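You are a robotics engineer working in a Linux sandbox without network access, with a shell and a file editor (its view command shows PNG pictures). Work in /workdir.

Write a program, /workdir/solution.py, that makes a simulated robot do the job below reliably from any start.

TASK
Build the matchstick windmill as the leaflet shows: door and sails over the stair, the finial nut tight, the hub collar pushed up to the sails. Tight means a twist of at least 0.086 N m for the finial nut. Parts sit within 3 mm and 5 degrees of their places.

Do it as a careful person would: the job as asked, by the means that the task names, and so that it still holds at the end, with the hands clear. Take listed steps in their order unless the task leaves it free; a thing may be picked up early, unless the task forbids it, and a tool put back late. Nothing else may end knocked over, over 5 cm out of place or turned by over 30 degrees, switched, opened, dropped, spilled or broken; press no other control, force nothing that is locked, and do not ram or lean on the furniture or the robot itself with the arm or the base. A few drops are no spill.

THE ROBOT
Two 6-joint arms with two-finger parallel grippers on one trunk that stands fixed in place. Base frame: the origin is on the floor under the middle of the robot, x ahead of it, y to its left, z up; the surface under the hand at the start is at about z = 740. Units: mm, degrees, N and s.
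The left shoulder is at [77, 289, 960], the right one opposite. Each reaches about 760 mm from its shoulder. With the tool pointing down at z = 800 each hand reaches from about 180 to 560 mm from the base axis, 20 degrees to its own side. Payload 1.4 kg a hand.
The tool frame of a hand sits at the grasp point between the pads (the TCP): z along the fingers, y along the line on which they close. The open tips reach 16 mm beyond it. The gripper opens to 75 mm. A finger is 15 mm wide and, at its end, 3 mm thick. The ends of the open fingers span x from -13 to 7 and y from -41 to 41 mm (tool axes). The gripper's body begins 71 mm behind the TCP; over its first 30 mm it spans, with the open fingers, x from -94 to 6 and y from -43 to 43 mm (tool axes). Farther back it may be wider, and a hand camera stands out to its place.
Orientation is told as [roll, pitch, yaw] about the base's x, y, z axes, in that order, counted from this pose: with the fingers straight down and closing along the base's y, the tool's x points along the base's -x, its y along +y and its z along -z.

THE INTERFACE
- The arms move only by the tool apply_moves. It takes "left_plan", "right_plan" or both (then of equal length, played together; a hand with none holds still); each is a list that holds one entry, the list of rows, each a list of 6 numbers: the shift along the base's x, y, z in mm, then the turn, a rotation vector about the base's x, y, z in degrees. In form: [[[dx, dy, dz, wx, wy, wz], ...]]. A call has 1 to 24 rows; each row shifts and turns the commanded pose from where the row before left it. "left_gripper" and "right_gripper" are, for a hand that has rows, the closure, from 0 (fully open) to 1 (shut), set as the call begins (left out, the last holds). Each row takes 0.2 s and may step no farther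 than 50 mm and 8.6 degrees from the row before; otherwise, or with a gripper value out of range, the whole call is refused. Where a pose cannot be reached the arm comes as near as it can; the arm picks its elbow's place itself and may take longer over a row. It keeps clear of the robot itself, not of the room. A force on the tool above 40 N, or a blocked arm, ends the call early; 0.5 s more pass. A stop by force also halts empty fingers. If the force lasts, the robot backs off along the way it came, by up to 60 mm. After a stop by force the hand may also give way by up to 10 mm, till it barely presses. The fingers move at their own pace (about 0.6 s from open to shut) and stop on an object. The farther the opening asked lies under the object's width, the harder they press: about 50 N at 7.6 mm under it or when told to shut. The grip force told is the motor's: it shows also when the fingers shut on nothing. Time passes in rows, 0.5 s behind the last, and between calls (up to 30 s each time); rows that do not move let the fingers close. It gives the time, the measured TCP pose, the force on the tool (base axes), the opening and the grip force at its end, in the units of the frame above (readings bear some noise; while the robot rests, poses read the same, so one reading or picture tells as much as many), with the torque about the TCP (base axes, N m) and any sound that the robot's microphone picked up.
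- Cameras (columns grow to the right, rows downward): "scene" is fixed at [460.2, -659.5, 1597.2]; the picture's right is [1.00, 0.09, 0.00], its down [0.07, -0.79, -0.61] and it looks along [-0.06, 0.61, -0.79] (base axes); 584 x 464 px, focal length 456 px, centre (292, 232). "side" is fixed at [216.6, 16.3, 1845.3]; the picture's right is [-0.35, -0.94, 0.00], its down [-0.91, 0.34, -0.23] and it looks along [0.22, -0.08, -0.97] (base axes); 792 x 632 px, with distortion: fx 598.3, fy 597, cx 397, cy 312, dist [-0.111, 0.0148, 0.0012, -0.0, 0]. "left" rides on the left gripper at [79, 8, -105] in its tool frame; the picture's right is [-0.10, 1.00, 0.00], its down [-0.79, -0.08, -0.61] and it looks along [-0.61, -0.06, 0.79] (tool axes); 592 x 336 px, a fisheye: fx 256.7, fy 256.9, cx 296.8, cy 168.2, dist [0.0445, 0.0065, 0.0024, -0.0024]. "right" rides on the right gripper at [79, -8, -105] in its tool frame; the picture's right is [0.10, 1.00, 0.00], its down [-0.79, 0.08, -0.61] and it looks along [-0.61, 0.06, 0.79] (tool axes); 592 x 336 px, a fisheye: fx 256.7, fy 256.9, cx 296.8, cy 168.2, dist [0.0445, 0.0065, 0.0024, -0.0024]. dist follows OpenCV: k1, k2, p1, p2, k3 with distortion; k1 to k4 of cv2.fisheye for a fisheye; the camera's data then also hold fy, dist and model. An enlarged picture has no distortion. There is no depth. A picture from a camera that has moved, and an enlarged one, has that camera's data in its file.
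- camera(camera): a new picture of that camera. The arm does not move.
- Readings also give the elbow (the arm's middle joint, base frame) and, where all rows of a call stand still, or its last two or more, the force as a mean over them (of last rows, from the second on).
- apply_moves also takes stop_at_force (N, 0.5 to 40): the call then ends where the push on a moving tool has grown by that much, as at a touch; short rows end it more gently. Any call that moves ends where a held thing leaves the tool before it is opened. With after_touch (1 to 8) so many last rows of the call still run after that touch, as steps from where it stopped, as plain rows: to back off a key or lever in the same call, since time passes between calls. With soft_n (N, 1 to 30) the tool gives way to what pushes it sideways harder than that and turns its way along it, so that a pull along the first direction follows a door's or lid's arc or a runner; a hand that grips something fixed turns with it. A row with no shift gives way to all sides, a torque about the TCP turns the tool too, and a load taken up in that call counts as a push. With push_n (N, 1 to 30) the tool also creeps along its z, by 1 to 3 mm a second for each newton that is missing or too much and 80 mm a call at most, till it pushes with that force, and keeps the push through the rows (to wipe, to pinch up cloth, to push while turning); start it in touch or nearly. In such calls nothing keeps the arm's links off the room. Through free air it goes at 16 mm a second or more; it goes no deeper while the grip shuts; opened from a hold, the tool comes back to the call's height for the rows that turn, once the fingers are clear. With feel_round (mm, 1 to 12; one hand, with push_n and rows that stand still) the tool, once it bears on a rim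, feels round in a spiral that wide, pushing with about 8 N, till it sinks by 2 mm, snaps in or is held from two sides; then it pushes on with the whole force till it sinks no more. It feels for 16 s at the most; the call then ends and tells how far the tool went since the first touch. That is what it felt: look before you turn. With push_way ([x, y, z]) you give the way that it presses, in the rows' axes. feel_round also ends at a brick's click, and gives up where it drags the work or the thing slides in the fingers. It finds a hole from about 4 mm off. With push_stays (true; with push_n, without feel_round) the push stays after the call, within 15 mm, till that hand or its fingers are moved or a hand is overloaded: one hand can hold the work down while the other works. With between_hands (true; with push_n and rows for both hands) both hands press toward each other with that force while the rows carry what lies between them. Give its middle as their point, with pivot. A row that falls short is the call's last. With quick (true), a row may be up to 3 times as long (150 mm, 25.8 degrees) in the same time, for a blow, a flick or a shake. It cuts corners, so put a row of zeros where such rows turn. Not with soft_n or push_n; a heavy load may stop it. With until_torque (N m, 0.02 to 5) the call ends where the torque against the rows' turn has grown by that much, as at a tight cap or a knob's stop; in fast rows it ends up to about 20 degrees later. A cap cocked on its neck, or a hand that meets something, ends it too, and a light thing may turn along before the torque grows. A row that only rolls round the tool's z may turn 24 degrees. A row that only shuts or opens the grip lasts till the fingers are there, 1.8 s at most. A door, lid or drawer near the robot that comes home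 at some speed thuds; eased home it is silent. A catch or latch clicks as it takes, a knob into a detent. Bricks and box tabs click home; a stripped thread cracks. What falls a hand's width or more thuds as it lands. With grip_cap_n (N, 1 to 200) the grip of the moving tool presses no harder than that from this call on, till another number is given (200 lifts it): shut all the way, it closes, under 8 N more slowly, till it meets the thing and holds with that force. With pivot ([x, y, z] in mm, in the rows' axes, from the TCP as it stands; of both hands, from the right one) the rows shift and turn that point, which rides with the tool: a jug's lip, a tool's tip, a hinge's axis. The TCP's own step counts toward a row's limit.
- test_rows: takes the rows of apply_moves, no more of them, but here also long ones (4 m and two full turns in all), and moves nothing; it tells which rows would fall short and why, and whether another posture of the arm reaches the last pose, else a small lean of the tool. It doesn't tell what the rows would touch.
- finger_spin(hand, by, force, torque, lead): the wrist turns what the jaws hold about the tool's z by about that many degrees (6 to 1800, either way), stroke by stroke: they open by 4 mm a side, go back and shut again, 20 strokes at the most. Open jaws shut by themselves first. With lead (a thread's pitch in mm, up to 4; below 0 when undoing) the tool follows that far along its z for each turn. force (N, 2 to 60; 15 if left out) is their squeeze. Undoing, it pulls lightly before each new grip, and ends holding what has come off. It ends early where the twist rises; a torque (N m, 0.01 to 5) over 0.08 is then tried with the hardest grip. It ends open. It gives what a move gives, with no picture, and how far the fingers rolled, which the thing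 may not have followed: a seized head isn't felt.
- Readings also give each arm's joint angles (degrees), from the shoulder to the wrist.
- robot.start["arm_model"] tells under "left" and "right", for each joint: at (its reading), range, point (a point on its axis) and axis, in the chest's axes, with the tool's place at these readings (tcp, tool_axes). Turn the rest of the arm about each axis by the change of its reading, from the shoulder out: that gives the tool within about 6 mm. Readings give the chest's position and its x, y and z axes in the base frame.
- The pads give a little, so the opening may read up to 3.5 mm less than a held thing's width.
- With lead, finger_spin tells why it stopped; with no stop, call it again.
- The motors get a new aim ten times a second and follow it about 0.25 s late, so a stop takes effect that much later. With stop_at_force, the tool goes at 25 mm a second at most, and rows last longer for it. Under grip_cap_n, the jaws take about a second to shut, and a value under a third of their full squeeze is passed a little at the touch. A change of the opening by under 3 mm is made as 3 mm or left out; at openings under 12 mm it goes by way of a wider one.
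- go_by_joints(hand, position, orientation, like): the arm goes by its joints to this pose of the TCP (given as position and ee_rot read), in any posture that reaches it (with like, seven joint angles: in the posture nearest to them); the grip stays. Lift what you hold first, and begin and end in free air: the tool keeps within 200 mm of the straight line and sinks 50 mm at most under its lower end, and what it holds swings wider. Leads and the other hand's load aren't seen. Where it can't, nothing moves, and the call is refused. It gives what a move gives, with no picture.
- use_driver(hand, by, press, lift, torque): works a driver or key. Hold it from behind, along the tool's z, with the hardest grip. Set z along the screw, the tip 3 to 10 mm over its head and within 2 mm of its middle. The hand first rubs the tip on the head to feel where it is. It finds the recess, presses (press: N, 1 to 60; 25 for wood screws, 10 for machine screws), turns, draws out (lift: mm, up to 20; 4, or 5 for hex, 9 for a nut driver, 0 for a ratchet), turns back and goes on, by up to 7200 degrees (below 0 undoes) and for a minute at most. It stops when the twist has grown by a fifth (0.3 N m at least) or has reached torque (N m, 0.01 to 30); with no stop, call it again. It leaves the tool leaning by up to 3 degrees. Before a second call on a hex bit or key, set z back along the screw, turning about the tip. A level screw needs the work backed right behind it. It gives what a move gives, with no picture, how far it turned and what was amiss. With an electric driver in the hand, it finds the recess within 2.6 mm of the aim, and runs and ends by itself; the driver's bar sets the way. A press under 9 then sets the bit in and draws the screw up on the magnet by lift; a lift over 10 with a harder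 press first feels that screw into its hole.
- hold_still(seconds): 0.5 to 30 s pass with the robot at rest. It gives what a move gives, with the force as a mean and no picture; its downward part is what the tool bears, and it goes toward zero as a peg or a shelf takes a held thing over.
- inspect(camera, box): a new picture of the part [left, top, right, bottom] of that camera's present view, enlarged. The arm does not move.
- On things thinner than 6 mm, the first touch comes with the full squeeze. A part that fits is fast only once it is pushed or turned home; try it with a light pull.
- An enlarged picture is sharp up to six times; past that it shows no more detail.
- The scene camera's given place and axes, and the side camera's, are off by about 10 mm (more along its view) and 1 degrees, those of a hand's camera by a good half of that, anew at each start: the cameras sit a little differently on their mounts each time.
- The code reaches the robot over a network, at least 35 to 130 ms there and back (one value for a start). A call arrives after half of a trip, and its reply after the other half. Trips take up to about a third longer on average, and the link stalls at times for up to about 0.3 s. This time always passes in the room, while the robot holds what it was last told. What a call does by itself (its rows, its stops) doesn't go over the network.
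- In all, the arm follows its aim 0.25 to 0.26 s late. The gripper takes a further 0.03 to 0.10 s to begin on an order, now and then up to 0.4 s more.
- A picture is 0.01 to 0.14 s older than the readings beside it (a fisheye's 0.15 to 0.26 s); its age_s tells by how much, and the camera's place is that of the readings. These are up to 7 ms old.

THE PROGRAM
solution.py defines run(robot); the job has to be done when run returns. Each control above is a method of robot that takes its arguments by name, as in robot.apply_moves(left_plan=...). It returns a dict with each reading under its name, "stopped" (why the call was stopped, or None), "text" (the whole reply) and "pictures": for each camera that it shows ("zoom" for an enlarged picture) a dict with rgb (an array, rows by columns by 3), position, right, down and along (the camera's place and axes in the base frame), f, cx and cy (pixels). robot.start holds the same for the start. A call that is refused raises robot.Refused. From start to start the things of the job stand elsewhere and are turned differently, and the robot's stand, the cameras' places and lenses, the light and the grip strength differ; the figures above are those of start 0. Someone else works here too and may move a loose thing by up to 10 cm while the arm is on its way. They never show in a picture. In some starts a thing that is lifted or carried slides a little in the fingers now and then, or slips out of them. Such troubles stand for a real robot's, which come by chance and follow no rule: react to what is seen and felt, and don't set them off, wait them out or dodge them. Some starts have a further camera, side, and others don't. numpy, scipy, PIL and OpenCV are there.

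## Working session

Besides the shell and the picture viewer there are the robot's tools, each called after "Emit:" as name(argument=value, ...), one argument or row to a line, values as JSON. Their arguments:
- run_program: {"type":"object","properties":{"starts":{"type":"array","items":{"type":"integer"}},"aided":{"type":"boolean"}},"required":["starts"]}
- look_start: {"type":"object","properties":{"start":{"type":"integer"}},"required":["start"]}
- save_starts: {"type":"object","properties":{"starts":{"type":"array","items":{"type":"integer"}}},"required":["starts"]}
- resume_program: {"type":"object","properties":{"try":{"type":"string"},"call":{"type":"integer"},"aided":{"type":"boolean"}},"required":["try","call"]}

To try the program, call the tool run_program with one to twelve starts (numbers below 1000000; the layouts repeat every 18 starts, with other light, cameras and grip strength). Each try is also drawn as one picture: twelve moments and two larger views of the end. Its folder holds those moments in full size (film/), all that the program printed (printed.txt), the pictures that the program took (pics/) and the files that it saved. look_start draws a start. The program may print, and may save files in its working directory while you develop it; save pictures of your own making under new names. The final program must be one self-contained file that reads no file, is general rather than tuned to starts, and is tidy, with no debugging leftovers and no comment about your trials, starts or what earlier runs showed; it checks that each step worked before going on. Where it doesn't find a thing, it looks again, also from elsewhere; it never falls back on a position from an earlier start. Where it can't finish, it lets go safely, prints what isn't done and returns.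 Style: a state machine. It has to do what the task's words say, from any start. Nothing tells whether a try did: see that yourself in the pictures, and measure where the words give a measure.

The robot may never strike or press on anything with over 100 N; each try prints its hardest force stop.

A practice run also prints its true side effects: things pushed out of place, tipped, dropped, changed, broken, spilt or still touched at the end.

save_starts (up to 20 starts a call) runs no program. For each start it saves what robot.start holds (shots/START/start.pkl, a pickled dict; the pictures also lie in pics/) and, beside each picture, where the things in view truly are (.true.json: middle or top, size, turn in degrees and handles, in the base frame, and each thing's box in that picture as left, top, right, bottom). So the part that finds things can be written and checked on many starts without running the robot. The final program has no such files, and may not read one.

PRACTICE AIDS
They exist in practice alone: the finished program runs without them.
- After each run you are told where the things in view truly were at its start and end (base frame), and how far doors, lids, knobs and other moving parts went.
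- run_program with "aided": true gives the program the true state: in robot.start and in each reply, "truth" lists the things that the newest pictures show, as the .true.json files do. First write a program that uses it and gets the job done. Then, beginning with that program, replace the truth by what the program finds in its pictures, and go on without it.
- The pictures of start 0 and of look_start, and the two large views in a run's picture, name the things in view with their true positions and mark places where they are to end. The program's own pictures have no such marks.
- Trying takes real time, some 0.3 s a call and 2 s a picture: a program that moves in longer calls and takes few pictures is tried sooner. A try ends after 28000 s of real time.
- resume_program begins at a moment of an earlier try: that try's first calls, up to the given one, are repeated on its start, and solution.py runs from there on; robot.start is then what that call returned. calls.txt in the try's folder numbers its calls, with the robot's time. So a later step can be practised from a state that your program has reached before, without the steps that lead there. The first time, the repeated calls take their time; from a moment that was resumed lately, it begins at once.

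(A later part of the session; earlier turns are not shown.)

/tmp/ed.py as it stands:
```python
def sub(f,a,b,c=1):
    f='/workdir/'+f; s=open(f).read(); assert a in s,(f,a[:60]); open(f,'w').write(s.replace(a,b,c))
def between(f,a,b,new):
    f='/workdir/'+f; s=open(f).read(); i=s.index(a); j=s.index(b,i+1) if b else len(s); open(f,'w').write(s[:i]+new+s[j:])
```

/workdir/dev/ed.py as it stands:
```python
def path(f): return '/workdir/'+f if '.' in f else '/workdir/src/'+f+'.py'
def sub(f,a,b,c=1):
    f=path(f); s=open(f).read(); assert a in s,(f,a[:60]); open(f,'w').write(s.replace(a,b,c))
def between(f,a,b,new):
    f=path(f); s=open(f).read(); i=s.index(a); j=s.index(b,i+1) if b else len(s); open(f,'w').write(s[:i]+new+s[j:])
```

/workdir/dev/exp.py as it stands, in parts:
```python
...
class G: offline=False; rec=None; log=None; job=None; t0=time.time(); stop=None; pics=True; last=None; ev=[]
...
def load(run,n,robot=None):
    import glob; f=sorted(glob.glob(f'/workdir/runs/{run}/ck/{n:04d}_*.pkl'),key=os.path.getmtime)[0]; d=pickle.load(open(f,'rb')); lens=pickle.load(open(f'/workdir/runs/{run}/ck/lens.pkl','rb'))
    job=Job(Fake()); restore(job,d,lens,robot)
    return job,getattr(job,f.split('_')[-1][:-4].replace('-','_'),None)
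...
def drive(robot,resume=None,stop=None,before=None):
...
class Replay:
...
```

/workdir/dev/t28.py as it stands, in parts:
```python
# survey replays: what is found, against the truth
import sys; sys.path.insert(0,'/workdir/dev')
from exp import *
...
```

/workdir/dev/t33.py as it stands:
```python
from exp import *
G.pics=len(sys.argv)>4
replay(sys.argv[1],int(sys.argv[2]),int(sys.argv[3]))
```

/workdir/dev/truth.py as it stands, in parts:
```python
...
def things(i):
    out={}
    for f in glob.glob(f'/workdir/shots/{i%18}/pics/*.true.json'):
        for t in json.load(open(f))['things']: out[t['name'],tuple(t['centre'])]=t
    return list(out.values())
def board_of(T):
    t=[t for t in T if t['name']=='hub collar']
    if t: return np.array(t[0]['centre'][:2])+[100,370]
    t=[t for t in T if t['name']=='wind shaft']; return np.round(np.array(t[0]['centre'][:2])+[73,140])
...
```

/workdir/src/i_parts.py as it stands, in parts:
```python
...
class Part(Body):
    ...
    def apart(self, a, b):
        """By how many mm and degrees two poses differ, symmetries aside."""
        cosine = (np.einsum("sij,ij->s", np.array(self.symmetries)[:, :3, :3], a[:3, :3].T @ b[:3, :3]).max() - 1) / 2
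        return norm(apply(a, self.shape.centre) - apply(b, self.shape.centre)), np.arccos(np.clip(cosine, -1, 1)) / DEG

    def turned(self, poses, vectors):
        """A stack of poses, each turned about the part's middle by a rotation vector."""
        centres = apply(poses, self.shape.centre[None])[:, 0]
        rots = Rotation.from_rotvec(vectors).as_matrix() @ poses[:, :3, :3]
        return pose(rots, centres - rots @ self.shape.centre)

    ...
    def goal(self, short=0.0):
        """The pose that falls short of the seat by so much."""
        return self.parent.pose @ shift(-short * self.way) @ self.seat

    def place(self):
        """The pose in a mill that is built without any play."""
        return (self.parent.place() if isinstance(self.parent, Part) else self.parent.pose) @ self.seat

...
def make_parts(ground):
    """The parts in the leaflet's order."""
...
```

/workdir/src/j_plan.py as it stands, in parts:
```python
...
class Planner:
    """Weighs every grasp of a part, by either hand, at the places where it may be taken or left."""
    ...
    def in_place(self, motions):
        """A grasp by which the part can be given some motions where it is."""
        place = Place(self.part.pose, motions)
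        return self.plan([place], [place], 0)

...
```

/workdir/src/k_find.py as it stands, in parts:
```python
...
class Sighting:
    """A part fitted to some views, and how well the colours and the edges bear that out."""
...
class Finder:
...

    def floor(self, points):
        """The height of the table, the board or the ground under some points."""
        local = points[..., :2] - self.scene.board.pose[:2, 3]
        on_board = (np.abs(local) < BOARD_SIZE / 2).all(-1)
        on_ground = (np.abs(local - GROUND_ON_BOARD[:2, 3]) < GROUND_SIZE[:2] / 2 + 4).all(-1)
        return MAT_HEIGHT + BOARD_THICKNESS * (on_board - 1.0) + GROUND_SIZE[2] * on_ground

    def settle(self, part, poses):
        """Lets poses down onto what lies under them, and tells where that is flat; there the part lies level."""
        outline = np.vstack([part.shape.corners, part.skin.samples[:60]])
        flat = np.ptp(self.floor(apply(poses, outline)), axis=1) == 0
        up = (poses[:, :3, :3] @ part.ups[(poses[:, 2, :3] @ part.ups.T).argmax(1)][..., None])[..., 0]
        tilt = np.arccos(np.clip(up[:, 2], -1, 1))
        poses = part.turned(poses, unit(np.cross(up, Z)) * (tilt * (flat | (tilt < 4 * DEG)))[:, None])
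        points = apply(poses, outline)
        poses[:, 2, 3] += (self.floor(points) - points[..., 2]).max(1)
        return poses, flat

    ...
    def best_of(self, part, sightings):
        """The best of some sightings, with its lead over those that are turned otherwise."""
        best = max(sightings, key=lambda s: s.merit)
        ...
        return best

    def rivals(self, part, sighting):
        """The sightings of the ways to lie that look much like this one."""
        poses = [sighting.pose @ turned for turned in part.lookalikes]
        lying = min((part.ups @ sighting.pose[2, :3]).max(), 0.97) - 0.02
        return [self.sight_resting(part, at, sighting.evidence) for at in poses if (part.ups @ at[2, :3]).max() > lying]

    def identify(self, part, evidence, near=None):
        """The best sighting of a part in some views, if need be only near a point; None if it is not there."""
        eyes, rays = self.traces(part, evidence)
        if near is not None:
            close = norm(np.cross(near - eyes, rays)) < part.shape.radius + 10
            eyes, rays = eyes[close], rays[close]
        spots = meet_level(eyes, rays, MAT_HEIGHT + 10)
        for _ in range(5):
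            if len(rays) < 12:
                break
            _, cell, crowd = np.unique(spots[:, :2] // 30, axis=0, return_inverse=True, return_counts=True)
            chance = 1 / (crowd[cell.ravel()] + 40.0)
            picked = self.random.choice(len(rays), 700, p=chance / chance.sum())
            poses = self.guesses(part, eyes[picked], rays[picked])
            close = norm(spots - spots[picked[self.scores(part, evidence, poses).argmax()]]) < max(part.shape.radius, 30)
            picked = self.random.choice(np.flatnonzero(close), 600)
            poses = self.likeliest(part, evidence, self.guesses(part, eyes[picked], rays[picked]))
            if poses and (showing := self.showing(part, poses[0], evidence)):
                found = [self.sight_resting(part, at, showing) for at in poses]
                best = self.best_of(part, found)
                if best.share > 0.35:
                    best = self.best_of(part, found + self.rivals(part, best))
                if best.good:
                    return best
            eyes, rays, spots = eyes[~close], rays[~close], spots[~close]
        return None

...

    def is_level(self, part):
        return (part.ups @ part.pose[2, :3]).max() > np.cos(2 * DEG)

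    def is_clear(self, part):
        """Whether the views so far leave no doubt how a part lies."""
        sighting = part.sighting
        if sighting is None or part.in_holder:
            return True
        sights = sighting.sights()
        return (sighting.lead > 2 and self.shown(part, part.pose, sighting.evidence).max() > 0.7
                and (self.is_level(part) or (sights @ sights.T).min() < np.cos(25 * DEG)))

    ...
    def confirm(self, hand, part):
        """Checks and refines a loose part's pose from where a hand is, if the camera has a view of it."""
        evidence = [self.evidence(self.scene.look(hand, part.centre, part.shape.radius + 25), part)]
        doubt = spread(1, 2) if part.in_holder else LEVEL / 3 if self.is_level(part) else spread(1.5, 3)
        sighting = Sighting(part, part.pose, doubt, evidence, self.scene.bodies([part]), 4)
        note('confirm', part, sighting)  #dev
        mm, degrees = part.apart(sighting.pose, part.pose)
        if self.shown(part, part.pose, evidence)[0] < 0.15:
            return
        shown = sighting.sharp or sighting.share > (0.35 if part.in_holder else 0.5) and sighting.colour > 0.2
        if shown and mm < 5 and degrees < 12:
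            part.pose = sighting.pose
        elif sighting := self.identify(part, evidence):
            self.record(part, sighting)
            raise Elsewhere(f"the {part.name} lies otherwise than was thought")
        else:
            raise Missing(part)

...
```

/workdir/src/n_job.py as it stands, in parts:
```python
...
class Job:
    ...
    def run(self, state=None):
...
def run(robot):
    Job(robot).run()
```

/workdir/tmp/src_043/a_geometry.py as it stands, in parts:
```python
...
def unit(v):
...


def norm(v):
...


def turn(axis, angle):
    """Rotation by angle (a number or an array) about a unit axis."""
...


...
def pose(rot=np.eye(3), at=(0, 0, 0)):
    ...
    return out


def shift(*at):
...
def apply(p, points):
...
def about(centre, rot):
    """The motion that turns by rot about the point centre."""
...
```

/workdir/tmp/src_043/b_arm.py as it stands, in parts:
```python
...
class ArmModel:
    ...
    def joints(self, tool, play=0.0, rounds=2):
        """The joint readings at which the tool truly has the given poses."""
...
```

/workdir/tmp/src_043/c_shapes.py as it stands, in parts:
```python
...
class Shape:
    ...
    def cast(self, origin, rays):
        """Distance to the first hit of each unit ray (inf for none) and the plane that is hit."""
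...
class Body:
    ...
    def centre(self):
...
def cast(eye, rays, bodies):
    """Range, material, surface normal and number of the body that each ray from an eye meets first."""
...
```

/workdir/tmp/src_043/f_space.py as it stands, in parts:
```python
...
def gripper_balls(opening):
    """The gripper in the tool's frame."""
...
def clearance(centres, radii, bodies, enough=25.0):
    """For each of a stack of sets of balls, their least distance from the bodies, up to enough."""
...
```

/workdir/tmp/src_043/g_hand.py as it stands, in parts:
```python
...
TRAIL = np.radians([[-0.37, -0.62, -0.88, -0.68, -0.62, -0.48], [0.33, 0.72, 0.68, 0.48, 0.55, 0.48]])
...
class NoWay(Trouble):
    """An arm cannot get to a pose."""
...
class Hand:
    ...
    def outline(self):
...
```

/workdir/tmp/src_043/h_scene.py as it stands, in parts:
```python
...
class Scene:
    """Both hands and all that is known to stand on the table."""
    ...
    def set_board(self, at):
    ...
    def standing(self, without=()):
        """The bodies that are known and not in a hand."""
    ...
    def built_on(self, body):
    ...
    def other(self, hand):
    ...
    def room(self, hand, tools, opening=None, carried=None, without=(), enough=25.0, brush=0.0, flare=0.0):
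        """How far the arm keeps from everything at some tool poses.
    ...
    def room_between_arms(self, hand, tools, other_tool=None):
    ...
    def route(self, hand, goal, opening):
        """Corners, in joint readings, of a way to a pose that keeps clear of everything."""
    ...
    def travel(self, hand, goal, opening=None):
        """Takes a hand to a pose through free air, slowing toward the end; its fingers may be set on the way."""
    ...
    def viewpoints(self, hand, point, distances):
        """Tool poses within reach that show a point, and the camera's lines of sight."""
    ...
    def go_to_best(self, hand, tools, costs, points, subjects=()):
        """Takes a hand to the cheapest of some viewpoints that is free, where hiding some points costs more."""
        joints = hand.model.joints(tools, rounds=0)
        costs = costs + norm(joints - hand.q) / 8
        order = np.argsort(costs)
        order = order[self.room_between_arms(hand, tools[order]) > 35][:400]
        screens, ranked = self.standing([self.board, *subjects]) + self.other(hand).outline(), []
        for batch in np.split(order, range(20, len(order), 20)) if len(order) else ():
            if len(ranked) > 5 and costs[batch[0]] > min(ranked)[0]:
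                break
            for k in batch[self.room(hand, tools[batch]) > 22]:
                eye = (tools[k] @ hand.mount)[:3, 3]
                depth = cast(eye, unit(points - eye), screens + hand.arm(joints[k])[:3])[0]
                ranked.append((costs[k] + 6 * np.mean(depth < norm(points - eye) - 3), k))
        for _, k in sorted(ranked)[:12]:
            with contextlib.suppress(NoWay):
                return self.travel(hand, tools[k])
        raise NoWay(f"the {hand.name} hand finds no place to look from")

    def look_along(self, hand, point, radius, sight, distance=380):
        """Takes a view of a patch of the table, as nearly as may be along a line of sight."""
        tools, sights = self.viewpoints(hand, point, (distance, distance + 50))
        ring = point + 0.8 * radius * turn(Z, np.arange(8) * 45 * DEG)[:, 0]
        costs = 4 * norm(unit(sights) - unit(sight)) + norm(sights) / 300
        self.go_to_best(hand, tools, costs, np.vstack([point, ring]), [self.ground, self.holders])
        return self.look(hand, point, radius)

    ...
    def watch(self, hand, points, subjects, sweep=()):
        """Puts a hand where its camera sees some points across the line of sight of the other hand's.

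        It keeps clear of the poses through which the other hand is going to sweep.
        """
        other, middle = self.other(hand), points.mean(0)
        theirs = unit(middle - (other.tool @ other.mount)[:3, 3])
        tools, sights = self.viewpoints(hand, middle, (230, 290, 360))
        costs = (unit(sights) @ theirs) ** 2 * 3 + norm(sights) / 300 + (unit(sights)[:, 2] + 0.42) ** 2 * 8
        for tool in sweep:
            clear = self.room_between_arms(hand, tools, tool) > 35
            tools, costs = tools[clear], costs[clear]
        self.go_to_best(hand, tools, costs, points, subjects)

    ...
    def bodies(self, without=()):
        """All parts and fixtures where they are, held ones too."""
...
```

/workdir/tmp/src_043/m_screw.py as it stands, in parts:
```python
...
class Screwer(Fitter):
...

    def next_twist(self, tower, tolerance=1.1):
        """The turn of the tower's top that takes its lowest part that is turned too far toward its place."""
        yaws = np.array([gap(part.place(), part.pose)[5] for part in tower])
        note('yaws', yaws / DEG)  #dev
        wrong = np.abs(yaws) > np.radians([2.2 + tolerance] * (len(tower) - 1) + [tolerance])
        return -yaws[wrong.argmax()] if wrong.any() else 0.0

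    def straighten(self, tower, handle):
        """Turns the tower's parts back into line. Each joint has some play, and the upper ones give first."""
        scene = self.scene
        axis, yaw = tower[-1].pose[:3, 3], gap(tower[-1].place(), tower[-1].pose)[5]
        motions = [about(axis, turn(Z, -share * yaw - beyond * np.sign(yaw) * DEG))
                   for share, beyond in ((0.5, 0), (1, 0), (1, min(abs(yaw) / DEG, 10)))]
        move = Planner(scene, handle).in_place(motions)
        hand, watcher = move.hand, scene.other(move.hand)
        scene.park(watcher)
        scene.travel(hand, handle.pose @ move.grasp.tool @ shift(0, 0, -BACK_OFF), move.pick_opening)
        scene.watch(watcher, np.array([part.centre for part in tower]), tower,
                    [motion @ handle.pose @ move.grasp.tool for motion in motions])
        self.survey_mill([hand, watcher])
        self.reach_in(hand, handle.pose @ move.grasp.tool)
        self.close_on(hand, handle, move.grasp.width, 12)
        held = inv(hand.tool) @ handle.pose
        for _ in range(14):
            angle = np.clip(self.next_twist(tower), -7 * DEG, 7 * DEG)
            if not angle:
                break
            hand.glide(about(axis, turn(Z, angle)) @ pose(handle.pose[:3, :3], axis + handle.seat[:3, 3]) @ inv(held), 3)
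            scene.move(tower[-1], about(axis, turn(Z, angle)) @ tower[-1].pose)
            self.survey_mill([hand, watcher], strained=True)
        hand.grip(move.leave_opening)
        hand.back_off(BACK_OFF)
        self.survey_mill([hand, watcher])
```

```bash
cd /workdir; export OMP_NUM_THREADS=1 OPENBLAS_NUM_THREADS=1; grep -n "GROUND_SIZE =" src/*.py; cat > /tmp/e1.py <<'E'
import sys; sys.path.insert(0,'/workdir/dev')
from ed import *
between('k_find','    def floor(self, points):','    def settle(','''    def floor(self, points):
        """The height of the table, the board, the cleats or the ground under some points."""
        local = points[..., :2] - self.scene.board.pose[:2, 3]
        on_board = (np.abs(local) < BOARD_SIZE / 2).all(-1)
        beyond = np.abs(local - GROUND_ON_BOARD[:2, 3]) - GROUND_SIZE[:2] / 2
        on_cleat = (beyond.max(-1) < 10) & (beyond.min(-1) < -10)
        return MAT_HEIGHT + BOARD_THICKNESS * (on_board - 1.0) + np.where(beyond.max(-1) < 0, GROUND_SIZE[2], 8 * on_cleat)

''')
between('k_find','    def rivals(self, part, sighting):','    def identify(','''    def sight_leaning(self, part, at, evidence):
        return Sighting(part, at, LEANING, evidence, self.scene.bodies([part]), 4)

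    def propped(self, part, sighting):
        """A sighting in which the part leans on something unknown, if that fits clearly better."""
        best, hinges = sighting, 9 * DEG * turn(Z, np.arange(6) * 60 * DEG)[:, 0]
        while best.share < 0.75:
            poses = np.vstack([best.pose[None], part.turned(np.array([best.pose] * len(hinges)), hinges)])
            lowest = apply(poses, part.shape.corners)[..., 2].min(1)
            poses[:, 2, 3] += lowest[0] - lowest
            better = max((self.sight_leaning(part, at, best.evidence) for at in poses), key=lambda s: s.merit)
            if better.merit < best.merit or better.share < best.share + 0.06:
                break
            best = better
        return best if best.share > max(0.55, sighting.share + 0.15) else sighting

    def rivals(self, part, sighting):
        """The sightings of the ways to lie that look much like this one."""
        poses, level = [sighting.pose @ turned for turned in part.lookalikes], part.tilt(sighting.pose) < 2 * DEG
        sight, steepest = self.sight_resting if level else self.sight_leaning, max(part.tilt(sighting.pose), 14 * DEG)
        return [sight(part, at, sighting.evidence) for at in poses if part.tilt(at) < steepest + 4 * DEG]

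''')
sub('k_find','''                best = self.best_of(part, found)
                if best.share > 0.35:
''','''                best = self.best_of(part, found)
                if best.colour > 0.6 and (part.handled or near is not None):
                    best = self.propped(part, best)
                    found = [best] + [s for s in found if part.apart(s.pose, best.pose)[1] > 20]
                if best.share > 0.35:
''')
between('k_find','    def is_level(self, part):','    def is_clear','')
sub('k_find','(self.is_level(part) or (sights','(part.tilt(part.pose) < 2 * DEG or (sights')
sub('k_find','LEVEL / 3 if self.is_level(part) else','LEVEL / 3 if part.tilt(part.pose) < 2 * DEG else')
sub('i_parts','''    def turned(self, poses, vectors):''','''    def tilt(self, at):
        """By how much a pose is off the nearest way to rest."""
        return np.arccos(min((self.ups @ at[2, :3]).max(), 1))

    def turned(self, poses, vectors):''')
E
python3 /tmp/e1.py; grep -n is_level src/*.py dev/*.py;  python3 dev/t33.py 041_start36 176 185 2>&1 | cut -c1-150 | tail; python3 dev/t33.py 041_start36 203 215 2>&1 | cut -c1-150 | tail -5; cat dev/t28.py
```

```text
src/d_kit.py:8:GROUND_SIZE = np.array([136.0, 116.0, 12.0])
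176 == locate gallery 9s
180  joint own [-1.4 -0.0 0.7|-0.0 0.9 -0.7] 0.06 par [-0.3 -0.1 0.2|-0.0 0.6 -0.2] 0.91 
183  seen gallery [-47.3 111.2  19.8] up [0.0, 0.1, 1.0] s0.88 c2.2 lead 3.8 n1
185  seen gallery [-46.7 111.2  18.3] up [-0.1, -0.0, 0.99] s0.88 c2.0 lead 10.7 n2
185 == make_room gallery 14s
185 == plan gallery 14s
185  plan L cost 2.3 w 49 open 65 65 lean 30 q [ 31.  38.  86.  24.  82. -11.]
185 == take gallery 14s
203 == locate gallery 9s
208  joint own [1.2 0.3 1.3|0.8 -1.0 -2.4] 0.08 par [-0.1 0.0 0.1|0.0 0.3 -0.0] 0.94 
diverged at 212 apply_moves inspect
# survey replays: what is found, against the truth
import sys; sys.path.insert(0,'/workdir/dev')
from exp import *
import glob
G.pics=False
for run in sys.argv[1:]:
    G.log=open('/dev/null','w'); G.offline=True; G.until=1e9
    n=int(os.path.basename(glob.glob(f'runs/{run}/ck/*_survey.pkl')[0])[:4]); job,st=load(run,n,Replay(run,n)); S=job.scene
    t=time.time()
    try: job.finder.survey()
    except Done: print('diverged')
    i=int(run.split('start')[1]); T=TR.things(i); B=TR.board_of(T); Q=TR.poses(T,B,S.parts); off=S.board.pose@inv(shift(*B,752)); out=[]
    for p in S.parts:
        if p.pose is None: out.append(p.name+' MISSING')
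        elif p.name in Q:
            mm,dg=p.apart(p.pose,off@Q[p.name])
            if mm>4 or dg>15: out.append('%s %.0f/%.0f s%.2f c%.1f'%(p.name,mm,dg,p.sighting.share,p.sighting.colour))
        if p.holder is not None and p.pose is not None: out.append('(%s %.2f %.1f)'%(p.name[:4],p.sighting.share,p.sighting.colour))
    print(run,'%.0fs'%(time.time()-t),out)
```

```bash
cd /workdir; export OMP_NUM_THREADS=1 OPENBLAS_NUM_THREADS=1; cat > dev/t38.py <<'E'
from exp import *
import h_scene
old=h_scene.Scene.go_to_best
def gb(self,hand,tools,costs,points,subjects=()):
    ra=self.room_between_arms(hand,tools); r=self.room(hand,tools) if len(tools) else np.zeros(0)
    print(hand.name,'n',len(tools),'arms',(ra>35).sum(),'room',(r>22).sum(),'both',((ra>35)&(r>22)).sum(), 'other q',(self.other(hand).q/DEG).round())
    ok=np.flatnonzero((ra>35)&(r>22)); ok=ok[np.argsort(costs[ok])]
    for k in ok[:14]:
        try: self.route(hand,tools[k],None); res='ok'
        except NoWay: res='noway'
        print('  ',costs[k].round(1),(hand.model.joints(tools[k])/DEG).round(),ra[k].round(),r[k].round(),res)
    raise Done
h_scene.Scene.go_to_best=gb
ov=h_scene.Scene.viewpoints
def vp(self,*a):
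    t,s=ov(self,*a); print('viewpoints',len(t)); return t,s
h_scene.Scene.viewpoints=vp
G.offline=True; G.until=int(sys.argv[3]); job,st=load(sys.argv[1],int(sys.argv[2]),Replay(sys.argv[1],int(sys.argv[2])))
for h in job.scene.hands: h.trail=TRAIL.copy()
try: job.run(st)
except Done: pass
E
python3 dev/t38.py 041_start40 131 140 2>&1 | cut -c1-150 | tail -22;  ls runs/041_start38/ck | awk -F_ '$1>=395 && $1<=412'; python3 dev/t38.py 041_start38 408 412 2>&1 | cut -c1-150 | tail -22
```

```text
131 == plan wide tier 9s
131  plan L cost 0.6 w 53 open None 69 lean 19 q [ 51.  47.  81.  56. 110. -85.]
131 == present wide tier 9s
viewpoints 399
right n 3 arms 3 room 3 both 3 other q [ 51.  45.  79.  60. 110. -85.]
   1.3 [ 91.  18. 110.  47. 150.  26.] 49.0 25.0 noway
   1.4 [ 90.  15. 113.  47. 150.  54.] 52.0 25.0 noway
   1.5 [ 90.  12. 116.  46. 150.  84.] 58.0 25.0 noway
0395_locate.pkl
0399_make-room.pkl
0399_plan.pkl
0399_take.pkl
0408_plan.pkl
0408_present.pkl
0410_recover.pkl
408 == plan finial nut 10s
408  plan R cost 2.7 w 17.8 open None 33.8 lean 70 q [ 39.  15. 117. -19.  59. -14.]
408 == present finial nut 10s
viewpoints 209
left n 11 arms 11 room 11 both 11 other q [ 45.  10. 120. -18.  78.  -5.]
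   1.6 [-13. -46. 129.  56.  44. -12.] 141.0 25.0 ok
   1.6 [-23. -17. 113.  76.  32. -22.] 149.0 25.0 ok
   1.9 [-11. -48. 130.  56.  45. -40.] 145.0 25.0 ok
   1.9 [-10.   6.  98.  71.  32. -24.] 88.0 25.0 ok
   2.1 [-22. -18. 113.  76.  33. -50.] 151.0 25.0 ok
   2.1 [ -9. -50. 131.  56.  46. -68.] 146.0 25.0 ok
   2.2 [ -8. -51. 132.  56.  47. -98.] 146.0 25.0 ok
   2.5 [ -8.   3.  99.  71.  32. -52.] 88.0 25.0 ok
   2.5 [-22. -20. 114.  76.  33. -80.] 152.0 25.0 ok
   2.8 [ -22.  -21.  116.   76.   33. -110.] 153.0 25.0 ok
   3.0 [ -7.  -2. 103.  70.  32. -81.] 88.0 25.0 ok
```

```bash
cd /workdir; export OMP_NUM_THREADS=1 OPENBLAS_NUM_THREADS=1; cat > /tmp/e1.py <<'E'
import sys; sys.path.insert(0,'/workdir/dev')
from ed import *
sub('h_scene','self.viewpoints(hand, middle, (230, 290, 360))','self.viewpoints(hand, middle, (230, 290, 360, 440, 530))')
between('h_scene','        screens, ranked = self.standing','    def look_along','''        screens, ranked = self.standing([self.board, *subjects]) + self.other(hand).outline(), []
        batches = np.split(order, range(20, len(order), 20)) if len(order) else []
        for _ in range(8):
            while batches and (len(ranked) < 6 or costs[batches[0][0]] < min(ranked)[0]):
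                batch = batches.pop(0)
                for k in batch[self.room(hand, tools[batch]) > 22]:
                    eye = (tools[k] @ hand.mount)[:3, 3]
                    depth = cast(eye, unit(points - eye), screens + hand.arm(joints[k])[:3])[0]
                    ranked.append((costs[k] + 6 * np.mean(depth < norm(points - eye) - 3), k))
            if not ranked:
                break
            best = min(ranked)[1]
            with contextlib.suppress(NoWay):
                return self.travel(hand, tools[best])
            ranked = [(cost, k) for cost, k in ranked if norm((joints[k] - joints[best])[:5]) > 20 * DEG]
        raise NoWay(f"the {hand.name} hand finds no place to look from")

''')
E
python3 /tmp/e1.py; python3 dev/t38.py 041_start40 131 140 2>&1 | cut -c1-150 | tail -16
```

```text
viewpoints 462
right n 30 arms 30 room 30 both 30 other q [ 51.  45.  79.  60. 110. -85.]
   1.3 [ 91.  18. 110.  47. 150.  26.] 49.0 25.0 noway
   1.4 [ 90.  15. 113.  47. 150.  54.] 52.0 25.0 noway
   1.5 [ 90.  12. 116.  46. 150.  84.] 58.0 25.0 noway
   1.6 [ 98. -53. 158.  38. 142. 107.] 108.0 25.0 ok
   1.6 [-17.   4. 123.  60.  30. -40.] 79.0 25.0 ok
   1.6 [ 69. -38. 131.  46. 115.  27.] 66.0 25.0 ok
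   1.6 [ 86. -16. 117.  57. 131.  60.] 60.0 25.0 ok
   1.6 [ 34. -43. 134.  43.  80. -10.] 62.0 25.0 ok
   1.7 [ 34. -44. 135.  43.  80.  20.] 62.0 25.0 ok
   1.7 [ 70. -38. 132.  46. 115.  58.] 68.0 25.0 ok
   1.7 [-14. -31. 148.  41.  32. -96.] 83.0 25.0 ok
   1.7 [ 86. -16. 117.  57. 131.  30.] 63.0 25.0 ok
   1.7 [ 69. -37. 130.  46. 114.  -3.] 60.0 25.0 ok
   1.7 [-17.   4. 122.  61.  30. -70.] 84.0 25.0 ok
```

```bash
cd /workdir; export OMP_NUM_THREADS=1 OPENBLAS_NUM_THREADS=1; cat > /tmp/e1.py <<'E'
import sys; sys.path.insert(0,'/workdir/dev')
from ed import *
sub('h_scene','costs = (unit(sights) @ theirs) ** 2 * 3 + norm(sights) / 300 +','costs = (unit(sights) @ theirs) ** 2 * 3 + (norm(sights) / 330) ** 2 +')
sub('m_screw','''    def next_twist(self, tower, tolerance=1.1):''','''    def excess_yaw(self, part):
        """How far a part is turned beyond the yaw that brings it, and what is on it, nearest to their places."""
        yaw, choices = gap(part.place(), part.pose)[5], np.radians(np.arange(-3, 3.1, 0.25))
        turns, costs = np.array([about(part.pose[:3, 3], turn(Z, choice - yaw)) for choice in choices]), 0
        for other in self.scene.built_on(part):
            costs += ((apply(turns, other.centre[None])[:, 0, 1] - apply(other.place(), other.shape.centre)[1]) / 3) ** 4
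        return yaw - choices[np.argmin(costs + (choices / (5 * DEG)) ** 4)]

    def next_twist(self, tower, tolerance=1.1):''')
sub('m_screw','yaws = np.array([gap(part.place(), part.pose)[5] for part in tower])','yaws = np.array([gap(part.place(), part.pose)[5] for part in tower[:-1]] + [self.excess_yaw(tower[-1])])')
sub('m_screw','axis, yaw = tower[-1].pose[:3, 3], gap(tower[-1].place(), tower[-1].pose)[5]','axis, yaw = tower[-1].pose[:3, 3], self.excess_yaw(tower[-1])')
E
python3 /tmp/e1.py; cat dev/t11.py
```

```text
from truth import *
import pickle,time
class R: pass
t=time.time(); r=R(); r.start=pickle.load(open('shots/0/start.pkl','rb')); S=Scene(r); S.parts=make_parts(S.ground); S.keep_out=[S.surroundings]; print(time.time()-t)
print([(p.name,len(p.grasps),[round(t/DEG) for _,t in p.rests]) for p in S.parts])
for i in map(int,sys.argv[1:] or range(18)):
    T=things(i); B=board_of(T); S.set_board(shift(*B,752)); Q=poses(T,B,S.parts); t=time.time(); out=[]
    for p in S.parts: p.pose=Q.get(p.name); p.built=False; p.in_holder=p.holder is not None
    for p in S.parts:
        if p.pose is None: out.append(p.name[:4]+':?')
        else:
          try:
            while h:=Planner(S,p).hindrance():
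                m=Planner(S,h).to_mat(); h.pose=m.target; h.in_holder=False; out.append('(%s aside for %s)'%(h.name[:4],p.name[:4]))
            pl=Planner(S,p); m=pl.to_seat(); lean=np.arccos(-(m.target@m.grasp.tool)[2,2])/DEG
            (len(pl.legs)>1 or pl.cost>12) and out.append('%s:%s%.0f'%(p.name[:4],''.join('LR'[h] for _,h,_ in pl.legs),pl.cost-REGRASP_COST*(len(pl.legs)-1)))
          except Trouble as e: out.append(p.name[:4]+':FAIL')
        if p.level:
            p.pose=p.goal(8); p.in_holder=False; pl=Planner(S,p,grasps=p.pushes())
            try: m=pl.in_place([p.goal(s*8-PUSH_GAP)@inv(p.pose) for s in (.5,0)]); T=p.pose@m.grasp.tool; out.append('<%s%.0f/%.0f>'%(m.hand.name[0],pl.cost,np.arcsin(abs(T[2,1]))/DEG))
            except Trouble: out.append('<FAIL>')
        p.pose=p.goal(); p.built=True; p.in_holder=False
    print(i,B,'%.0fs'%(time.time()-t),' '.join(out))
```

```bash
cd /workdir; export OMP_NUM_THREADS=1 OPENBLAS_NUM_THREADS=1; cat > dev/t39.py <<'E'
# can the roof be gripped with the sails on?
from truth import *
import pickle,time
class R: pass
r=R(); r.start=pickle.load(open('shots/0/start.pkl','rb')); S=Scene(r); S.parts=make_parts(S.ground); S.keep_out=[S.surroundings]
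for i in (0,2,3,4,5,6,9,10,11,13):
    T=things(i); B=board_of(T); S.set_board(shift(*B,752))
    for p in S.parts: p.pose=p.goal(); p.built=True; p.in_holder=False; p.holder=None
    out=[]
    for h in (S.parts[7],S.parts[6]):
        ax=S.parts[6].pose[:3,3]; pl=Planner(S,h)
        try: m=pl.in_place([about(ax,turn(Z,a*DEG)) for a in (2,4,8)]); T=h.pose@m.grasp.tool; out.append('%s %s%.0f lean %.0f head %.0f w%d'%(h.name,m.hand.name[0],pl.cost,np.arccos(-T[2,2])/DEG,np.arctan2(T[1,2],T[0,2])/DEG,m.grasp.width))
        except Trouble: out.append(h.name+' FAIL')
    print(i,B,out)
E
python3 dev/t39.py
```

```text
0 [474.  30.] ['roof l12 lean 40 head -0 w44', 'head FAIL']
2 [374.  80.] ['roof l11 lean 40 head -0 w44', 'head FAIL']
3 [374. 180.] ['roof l11 lean 40 head -0 w44', 'head FAIL']
4 [374.  30.] ['roof l11 lean 40 head -0 w44', 'head FAIL']
5 [474.  80.] ['roof l11 lean 40 head -0 w44', 'head FAIL']
6 [424. 180.] ['roof l11 lean 40 head -0 w44', 'head FAIL']
9 [474. 130.] ['roof l11 lean 40 head -0 w44', 'head FAIL']
10 [524. 180.] ['roof l11 lean 40 head -0 w44', 'head FAIL']
11 [474. 230.] ['roof l11 lean 40 head -0 w44', 'head FAIL']
13 [424.  80.] ['roof l11 lean 40 head -0 w44', 'head FAIL']
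```

```bash
cd /workdir; export OMP_NUM_THREADS=1 OPENBLAS_NUM_THREADS=1; cat >> dev/t39.py <<'E'
h=S.parts[7]; m=Planner(S,h).in_place([about(ax,turn(Z,a*DEG)) for a in (2,4,8)]); T=h.pose@m.grasp.tool; b=gripper_balls(m.pick_opening); print(m.pick_opening)
ways=np.array([T@shift(0,0,-k) for k in range(0,43,3)])
for p in S.parts[6:]: print(p.name,clearance(apply(ways,b[:,:3]),b[:,3],[p],30).min().round(1))
E
python3 dev/t39.py | tail -9
```

```text
60
head 10.0
roof 8.0
finial nut 21.1
tail vane 27.5
wind shaft 22.0
red sail 24.3
blue sail 11.6
hub collar 30.0
```

```bash
cd /workdir; export OMP_NUM_THREADS=1 OPENBLAS_NUM_THREADS=1; cat > solution.py <<'E'
import sys; sys.path.insert(0,'/workdir/dev')
from exp import *
def run(robot):
    drive(robot,stop=lambda j,n: n=='recover' and len(G.ev)>11)
E
python3 dev/t28.py 041_start36 041_start42; python3 build.py | tail -5; cp -r src tmp/src_047; df -h /workdir | tail -1; du -sh runs; cat dev/sum.py
```

```text
041_start36 22s ['tail vane MISSING', 'blue sail MISSING']
041_start42 25s ['tail vane MISSING', 'blue sail MISSING']
unused names: []
unused members: ['faces', 'force']
long lines: 15 lines 3309
/dev/vda        252G  9.0G   73G  12% /
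7.2G	runs
import sys,re,glob
# compact summary: per part pecks, calls, final seat
for d in sorted(glob.glob(f'/workdir/runs/{sys.argv[1]}*')):
    L=open(d+'/log.txt').read().split('\n'); out=[]; cur=None; S={}
    for l in L:
        m=re.match(r'(\d+) == (\w+) (.*) \d+s',l)
        if m and m[3]:
            cur=S.setdefault(m[3][:3]+m[3][4:5]*(m[3][:2]=='wi'),dict(p=0,t=0,seat='',push=0,n=int(m[1])))
        if cur is None: continue
        if ' peck ' in l: cur['p']+=1
        if ' push ' in l: cur['push']+=1
        if ' !! ' in l: cur['t']+=1
        m=re.match(r'\d+  seat (\S+)',l)
        if m: cur['seat']=m[1]
    print(d.split('/')[-1][4:],' '.join('%s@%d:%d/%d%s(%s)'%(k,v['n'],v['p'],v['push'],'!'*min(v['t'],3),v['seat']) for k,v in S.items()))
```

Emit:
run_program(
  starts=[37,39,43,44,46,47],
)

```text
start 37: the program ran to its end; ended at 1788 s after 955 calls; force stops 0; side effects: none; picture: runs/047_start37/film.png
truly, at the start (base frame, mm): door tier middle [329.0, 268.0, 772.0], turned -16.0 degrees; wide tier middle [306.0, 130.0, 768.0], turned -59.0 degrees; mill gallery middle [566.0, 171.0, 766.0], turned -178.0 degrees; medium tier middle [455.0, 230.0, 772.0], turned 174.0 degrees; narrow tier middle [514.0, 413.0, 772.0], turned -40.0 degrees; door stair middle [347.0, 380.0, 758.0], turned 103.0 degrees; mill head middle [306.0, -56.0, 778.0], turned 100.0 degrees; mill roof middle [363.0, -163.0, 763.0], turned -71.0 degrees; tail vane middle [543.0, -335.0, 778.0], turned -90.0 degrees; wind shaft middle [400.0, -110.0, 760.0], turned -90.0 degrees; sail arm middle [539.0, -220.0, 764.0], turned -11.0 degrees; sail arm middle [374.0, -245.0, 818.0], turned -6.0 degrees; hub collar middle [374.0, -340.0, 763.0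], turned -90.0 degrees; finial nut middle [467.0, -102.0, 761.0], turned 18.0 degrees; mill ground middle [489.0, 30.0, 763.0], turned -90.0 degrees; windmill kit board middle [474.0, 30.0, 759.0], turned -90.0 degrees
truly, at the end (base frame, mm): door tier middle [499.0, 30.0, 784.0], turned -92.0 degrees; wide tier middle [499.0, 30.0, 814.0], turned 0.0 degrees; mill gallery middle [499.0, 30.0, 838.0], turned -179.0 degrees; medium tier middle [500.0, 30.0, 862.0], turned -179.0 degrees; narrow tier middle [500.0, 29.0, 892.0], turned 1.0 degrees; door stair middle [451.0, 31.0, 770.0], turned -90.0 degrees; mill head middle [508.0, 29.0, 931.0], turned -91.0 degrees; mill roof middle [500.0, 29.0, 939.0], turned 0.0 degrees; tail vane middle [542.0, 28.0, 941.0], turned -91.0 degrees; wind shaft middle [456.0, 30.0, 916.0], turned -91.0 degrees; sail arm middle [450.0, 30.0, 915.0], turned 89.0 degrees; sail arm middle [443.0, 31.0, 915.0], turned -1.0 degrees; hub collar middle [434.0, 31.0, 914.0], turned -91.0 degrees; finial nut middle [500.0, 29.0, 962.0], turned -136.0 degrees; rubbing cork middle [319.0, -532.0, 771.0], turned -90.0 degrees; burnisher middle [389.0, -532.0, 779.0], turned -90.0 degrees
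setback: the finial nut lies otherwise than was thought
setback: the finial nut lies otherwise than was thought
setback: the finial nut lies otherwise than was thought
the windmill is built
calls 955 2413s

start 39: the program ran to its end; ended at 1907 s after 935 calls; force stops 0; side effects: none; picture: runs/047_start39/film.png
truly, at the start (base frame, mm): door tier middle [480.0, 299.0, 772.0], turned 127.0 degrees; wide tier middle [256.0, 157.0, 772.0], turned 103.0 degrees; mill gallery middle [472.0, 484.0, 766.0], turned 152.0 degrees; medium tier middle [203.0, 431.0, 767.0], turned 104.0 degrees; narrow tier middle [278.0, 563.0, 772.0], turned -4.0 degrees; door stair middle [377.0, 392.0, 758.0], turned -152.0 degrees; mill head middle [343.0, -298.0, 760.0], turned -98.0 degrees; mill roof middle [452.0, -254.0, 759.0], turned 63.0 degrees; tail vane middle [443.0, -185.0, 778.0], turned -90.0 degrees; wind shaft middle [300.0, 40.0, 760.0], turned -90.0 degrees; sail arm middle [565.0, -173.0, 743.0], turned -101.0 degrees; sail arm middle [274.0, -95.0, 818.0], turned -165.0 degrees; hub collar middle [274.0, -190.0, 763.0], turned -90.0 degrees; finial nut middle [520.0, 175.0, 761.0], turned 122.0 degrees; burnisher middle [289.0, -382.0, 779.0], turned -90.0 degrees; wax brush middle [369.0, -462.0, 785.0], turned -90.0 degrees
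truly, at the end (base frame, mm): door tier middle [399.0, 180.0, 784.0], turned -92.0 degrees; wide tier middle [399.0, 180.0, 814.0], turned 178.0 degrees; mill gallery middle [399.0, 180.0, 838.0], turned -179.0 degrees; medium tier middle [400.0, 180.0, 862.0], turned 180.0 degrees; narrow tier middle [400.0, 180.0, 892.0], turned -90.0 degrees; door stair middle [351.0, 180.0, 770.0], turned -90.0 degrees; mill head middle [408.0, 180.0, 931.0], turned -89.0 degrees; mill roof middle [400.0, 179.0, 939.0], turned 90.0 degrees; tail vane middle [442.0, 180.0, 941.0], turned -89.0 degrees; wind shaft middle [356.0, 179.0, 916.0], turned -89.0 degrees; sail arm middle [350.0, 179.0, 915.0], turned -90.0 degrees; sail arm middle [343.0, 179.0, 915.0], turned 2.0 degrees; hub collar middle [334.0, 179.0, 914.0], turned -90.0 degrees; finial nut middle [400.0, 180.0, 962.0], turned 171.0 degrees; rubbing cork middle [219.0, -382.0, 771.0], turned -90.0 degrees; burnisher middle [289.0, -382.0, 779.0], turned -90.0 degrees
setback: the left arm fell short
setback: the finial nut is not seen on its screw
setback: the finial nut is not seen on its screw
setback: the finial nut is not seen on its screw
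setback: something keeps the fingers from the tail vane
setback: the blue sail is not where it was
setback: the left hand finds no place to look from
setback: the left hand finds no place to look from
the windmill is built
calls 935 2198s

start 43: the program ran to its end; ended at 2219 s after 1183 calls; force stops 1, the hardest at 40 N; side effects: mill hub is still touched; picture: runs/047_start43/film.png
truly, at the start (base frame, mm): door tier middle [442.0, 420.0, 772.0], turned 38.0 degrees; wide tier middle [298.0, 616.0, 768.0], turned 177.0 degrees; mill gallery middle [336.0, 428.0, 766.0], turned 167.0 degrees; medium tier middle [431.0, 578.0, 772.0], turned -33.0 degrees; narrow tier middle [304.0, 236.0, 772.0], turned 140.0 degrees; door stair middle [340.0, 334.0, 758.0], turned 177.0 degrees; mill head middle [349.0, -19.0, 781.0], turned -175.0 degrees; mill roof middle [502.0, -125.0, 763.0], turned -157.0 degrees; tail vane middle [493.0, -185.0, 778.0], turned -90.0 degrees; wind shaft middle [350.0, 40.0, 760.0], turned -90.0 degrees; sail arm middle [499.0, 33.0, 764.0], turned 156.0 degrees; sail arm middle [324.0, -95.0, 818.0], turned -12.0 degrees; hub collar middle [324.0, -190.0, 763.0], turned -90.0 degrees; finial nut middle [255.0, -168.0, 748.0], turned 142.0 degrees; burnisher middle [339.0, -382.0, 779.0], turned -90.0 degrees; rubbing cork middle [269.0, -382.0, 771.0], turned -90.0 degrees
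truly, at the end (base frame, mm): door tier middle [449.0, 180.0, 785.0], turned -88.0 degrees; wide tier middle [450.0, 180.0, 815.0], turned -88.0 degrees; mill gallery middle [451.0, 179.0, 839.0], turned 1.0 degrees; medium tier middle [452.0, 179.0, 863.0], turned -89.0 degrees; narrow tier middle [453.0, 179.0, 893.0], turned -179.0 degrees; door stair middle [401.0, 180.0, 770.0], turned -90.0 degrees; mill head middle [462.0, 180.0, 931.0], turned -89.0 degrees; mill roof middle [455.0, 179.0, 939.0], turned -90.0 degrees; tail vane middle [497.0, 180.0, 940.0], turned -89.0 degrees; wind shaft middle [411.0, 179.0, 918.0], turned -90.0 degrees; sail arm middle [405.0, 179.0, 918.0], turned 89.0 degrees; sail arm middle [397.0, 179.0, 918.0], turned -176.0 degrees; hub collar middle [372.0, 177.0, 915.0], turned 94.0 degrees; finial nut middle [456.0, 180.0, 963.0], turned 88.0 degrees; mill ground middle [439.0, 180.0, 763.0], turned -90.0 degrees; windmill kit board middle [424.0, 180.0, 759.0], turned -90.0 degrees
setback: the right camera does not find the ground
setback: the right camera does not find the ground
setback: the right camera does not find the ground
setback: the right camera does not find the ground
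setback: the right camera does not find the ground
setback: the finial nut lies otherwise than was thought
setback: the hub collar is not where it was
setback: the hub collar is not where it was
setback: the hub collar is not where it was
setback: the hub collar is not where it was
setback: the hub collar is not where it was
setback: the hub collar does not go on
stopped at recover hub collar
calls 1183 2743s

start 44: the program ran to its end; ended at 1684 s after 805 calls; force stops 0; side effects: none; picture: runs/047_start44/film.png
truly, at the start (base frame, mm): door tier middle [338.0, 213.0, 772.0], turned 113.0 degrees; wide tier middle [442.0, 317.0, 772.0], turned -56.0 degrees; mill gallery middle [448.0, 430.0, 766.0], turned 123.0 degrees; medium tier middle [351.0, 120.0, 772.0], turned 105.0 degrees; narrow tier middle [521.0, 237.0, 772.0], turned 30.0 degrees; door stair middle [357.0, 335.0, 758.0], turned 143.0 degrees; mill head middle [621.0, -282.0, 781.0], turned 69.0 degrees; mill roof middle [510.0, -335.0, 763.0], turned 17.0 degrees; tail vane middle [543.0, -285.0, 778.0], turned -90.0 degrees; wind shaft middle [400.0, -60.0, 760.0], turned -90.0 degrees; sail arm middle [337.0, -5.0, 764.0], turned 104.0 degrees; sail arm middle [374.0, -195.0, 818.0], turned 17.0 degrees; hub collar middle [374.0, -290.0, 763.0], turned -90.0 degrees; finial nut middle [401.0, -329.0, 761.0], turned 139.0 degrees; windmill kit board middle [474.0, 80.0, 759.0], turned -90.0 degrees; mill ground middle [489.0, 80.0, 763.0], turned -90.0 degrees
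truly, at the end (base frame, mm): door tier middle [499.0, 80.0, 784.0], turned -92.0 degrees; wide tier middle [500.0, 79.0, 814.0], turned -2.0 degrees; mill gallery middle [500.0, 79.0, 838.0], turned 88.0 degrees; medium tier middle [500.0, 79.0, 862.0], turned 89.0 degrees; narrow tier middle [500.0, 79.0, 892.0], turned 90.0 degrees; door stair middle [451.0, 80.0, 770.0], turned -90.0 degrees; mill head middle [508.0, 80.0, 931.0], turned -90.0 degrees; mill roof middle [501.0, 80.0, 939.0], turned -1.0 degrees; tail vane middle [357.0, -132.0, 765.0], turned -31.0 degrees; wind shaft middle [401.0, -60.0, 760.0], turned -90.0 degrees; sail arm middle [337.0, -5.0, 764.0], turned 104.0 degrees; sail arm middle [374.0, -195.0, 818.0], turned 178.0 degrees; hub collar middle [374.0, -290.0, 763.0], turned -90.0 degrees; finial nut middle [501.0, 79.0, 962.0], turned -96.0 degrees; mill ground middle [489.0, 80.0, 763.0], turned -90.0 degrees; windmill kit board middle [474.0, 80.0, 759.0], turned -90.0 degrees
setback: the finial nut lies otherwise than was thought
setback: the fingers have not closed on the finial nut as they should
setback: no hand can take the tail vane to its place
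setback: no hand can take the tail vane to its place
setback: no hand can take the tail vane to its place
setback: no hand can take the tail vane to its place
setback: no hand can take the tail vane to its place
setback: no hand can take the tail vane to its place
setback: no hand can take the tail vane to its place
setback: no hand can take the tail vane to its place
setback: no hand can take the tail vane to its place
setback: no hand can take the tail vane to its place
stopped at recover tail vane
calls 805 2309s

start 46: the program ran to its end; ended at 1645 s after 809 calls; force stops 0; side effects: none; picture: runs/047_start46/film.png
truly, at the start (base frame, mm): door tier middle [453.0, 319.0, 772.0], turned -107.0 degrees; wide tier middle [573.0, 540.0, 772.0], turned -151.0 degrees; mill gallery middle [604.0, 445.0, 766.0], turned -90.0 degrees; medium tier middle [353.0, 209.0, 767.0], turned 79.0 degrees; narrow tier middle [518.0, 429.0, 772.0], turned -63.0 degrees; door stair middle [363.0, 483.0, 754.0], turned 100.0 degrees; mill head middle [684.0, -163.0, 779.0], turned 111.0 degrees; mill roof middle [486.0, -251.0, 760.0], turned 162.0 degrees; tail vane middle [593.0, -185.0, 778.0], turned -90.0 degrees; wind shaft middle [450.0, 40.0, 760.0], turned -90.0 degrees; sail arm middle [609.0, -43.0, 764.0], turned 108.0 degrees; sail arm middle [424.0, -95.0, 818.0], turned -167.0 degrees; hub collar middle [424.0, -190.0, 763.0], turned -90.0 degrees; finial nut middle [399.0, 115.0, 761.0], turned -33.0 degrees; rubbing cork middle [369.0, -382.0, 771.0], turned -90.0 degrees; wax tin middle [369.0, -462.0, 760.0], turned -90.0 degrees
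truly, at the end (base frame, mm): door tier middle [549.0, 180.0, 784.0], turned -92.0 degrees; wide tier middle [549.0, 180.0, 814.0], turned 179.0 degrees; mill gallery middle [549.0, 180.0, 838.0], turned -90.0 degrees; medium tier middle [549.0, 180.0, 862.0], turned -178.0 degrees; narrow tier middle [549.0, 180.0, 892.0], turned -86.0 degrees; door stair middle [501.0, 180.0, 770.0], turned -90.0 degrees; mill head middle [557.0, 181.0, 931.0], turned -86.0 degrees; mill roof middle [549.0, 181.0, 939.0], turned -176.0 degrees; tail vane middle [591.0, 184.0, 941.0], turned -86.0 degrees; wind shaft middle [505.0, 178.0, 916.0], turned 4.0 degrees; sail arm middle [609.0, -43.0, 764.0], turned 107.0 degrees; sail arm middle [424.0, -95.0, 818.0], turned 172.0 degrees; hub collar middle [424.0, -190.0, 763.0], turned -90.0 degrees; finial nut middle [549.0, 181.0, 962.0], turned -128.0 degrees; mill ground middle [539.0, 180.0, 763.0], turned -90.0 degrees; windmill kit board middle [524.0, 180.0, 759.0], turned -90.0 degrees
setback: the door tier lies otherwise than was thought
setback: the head is not where it was
setback: no hand can take the roof to its place
setback: no hand can take the roof to its place
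setback: no hand can take the roof to its place
setback: no hand can take the roof to its place
setback: no hand can take the roof to its place
setback: the wind shaft lies otherwise than was thought
setback: the fingers have not closed on the red sail as they should
setback: the fingers have not closed on the red sail as they should
setback: the fingers have not closed on the red sail as they should
setback: the fingers have not closed on the red sail as they should
stopped at recover red sail
calls 809 1836s

start 47: the program ran to its end; ended at 1962 s after 1014 calls; force stops 0; side effects: none; picture: runs/047_start47/film.png
truly, at the start (base frame, mm): door tier middle [497.0, 390.0, 772.0], turned -151.0 degrees; wide tier middle [355.0, 206.0, 772.0], turned -162.0 degrees; mill gallery middle [315.0, 429.0, 765.0], turned 24.0 degrees; medium tier middle [430.0, 591.0, 772.0], turned 26.0 degrees; narrow tier middle [597.0, 499.0, 772.0], turned -130.0 degrees; door stair middle [363.0, 294.0, 758.0], turned 45.0 degrees; mill head middle [489.0, 113.0, 781.0], turned -35.0 degrees; mill roof middle [319.0, -198.0, 759.0], turned 39.0 degrees; tail vane middle [543.0, -135.0, 778.0], turned -90.0 degrees; wind shaft middle [400.0, 90.0, 760.0], turned -90.0 degrees; sail arm middle [529.0, -35.0, 764.0], turned 24.0 degrees; sail arm middle [374.0, -45.0, 818.0], turned -10.0 degrees; hub collar middle [374.0, -140.0, 763.0], turned -90.0 degrees; finial nut middle [675.0, -82.0, 748.0], turned 175.0 degrees; rubbing cork middle [319.0, -332.0, 771.0], turned -90.0 degrees; burnisher middle [389.0, -332.0, 779.0], turned -90.0 degrees
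truly, at the end (base frame, mm): door tier middle [500.0, 229.0, 784.0], turned -90.0 degrees; wide tier middle [500.0, 229.0, 814.0], turned -1.0 degrees; mill gallery middle [500.0, 230.0, 838.0], turned 179.0 degrees; medium tier middle [500.0, 230.0, 862.0], turned -1.0 degrees; narrow tier middle [501.0, 230.0, 892.0], turned -91.0 degrees; door stair middle [452.0, 230.0, 770.0], turned -90.0 degrees; mill head middle [509.0, 230.0, 931.0], turned -91.0 degrees; mill roof middle [502.0, 230.0, 939.0], turned 179.0 degrees; tail vane middle [543.0, 230.0, 941.0], turned -91.0 degrees; wind shaft middle [457.0, 231.0, 916.0], turned -91.0 degrees; sail arm middle [451.0, 231.0, 915.0], turned -91.0 degrees; sail arm middle [444.0, 231.0, 915.0], turned -1.0 degrees; hub collar middle [435.0, 232.0, 914.0], turned 179.0 degrees; finial nut middle [501.0, 231.0, 962.0], turned 107.0 degrees; rubbing cork middle [319.0, -332.0, 771.0], turned -90.0 degrees; wax tin middle [319.0, -412.0, 760.0], turned -90.0 degrees
setback: the left arm was stopped: stopped in row 9 (left hand): the held thing left the tool; the commanded pose is now the measured one
the windmill is built
calls 1014 2657s
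```

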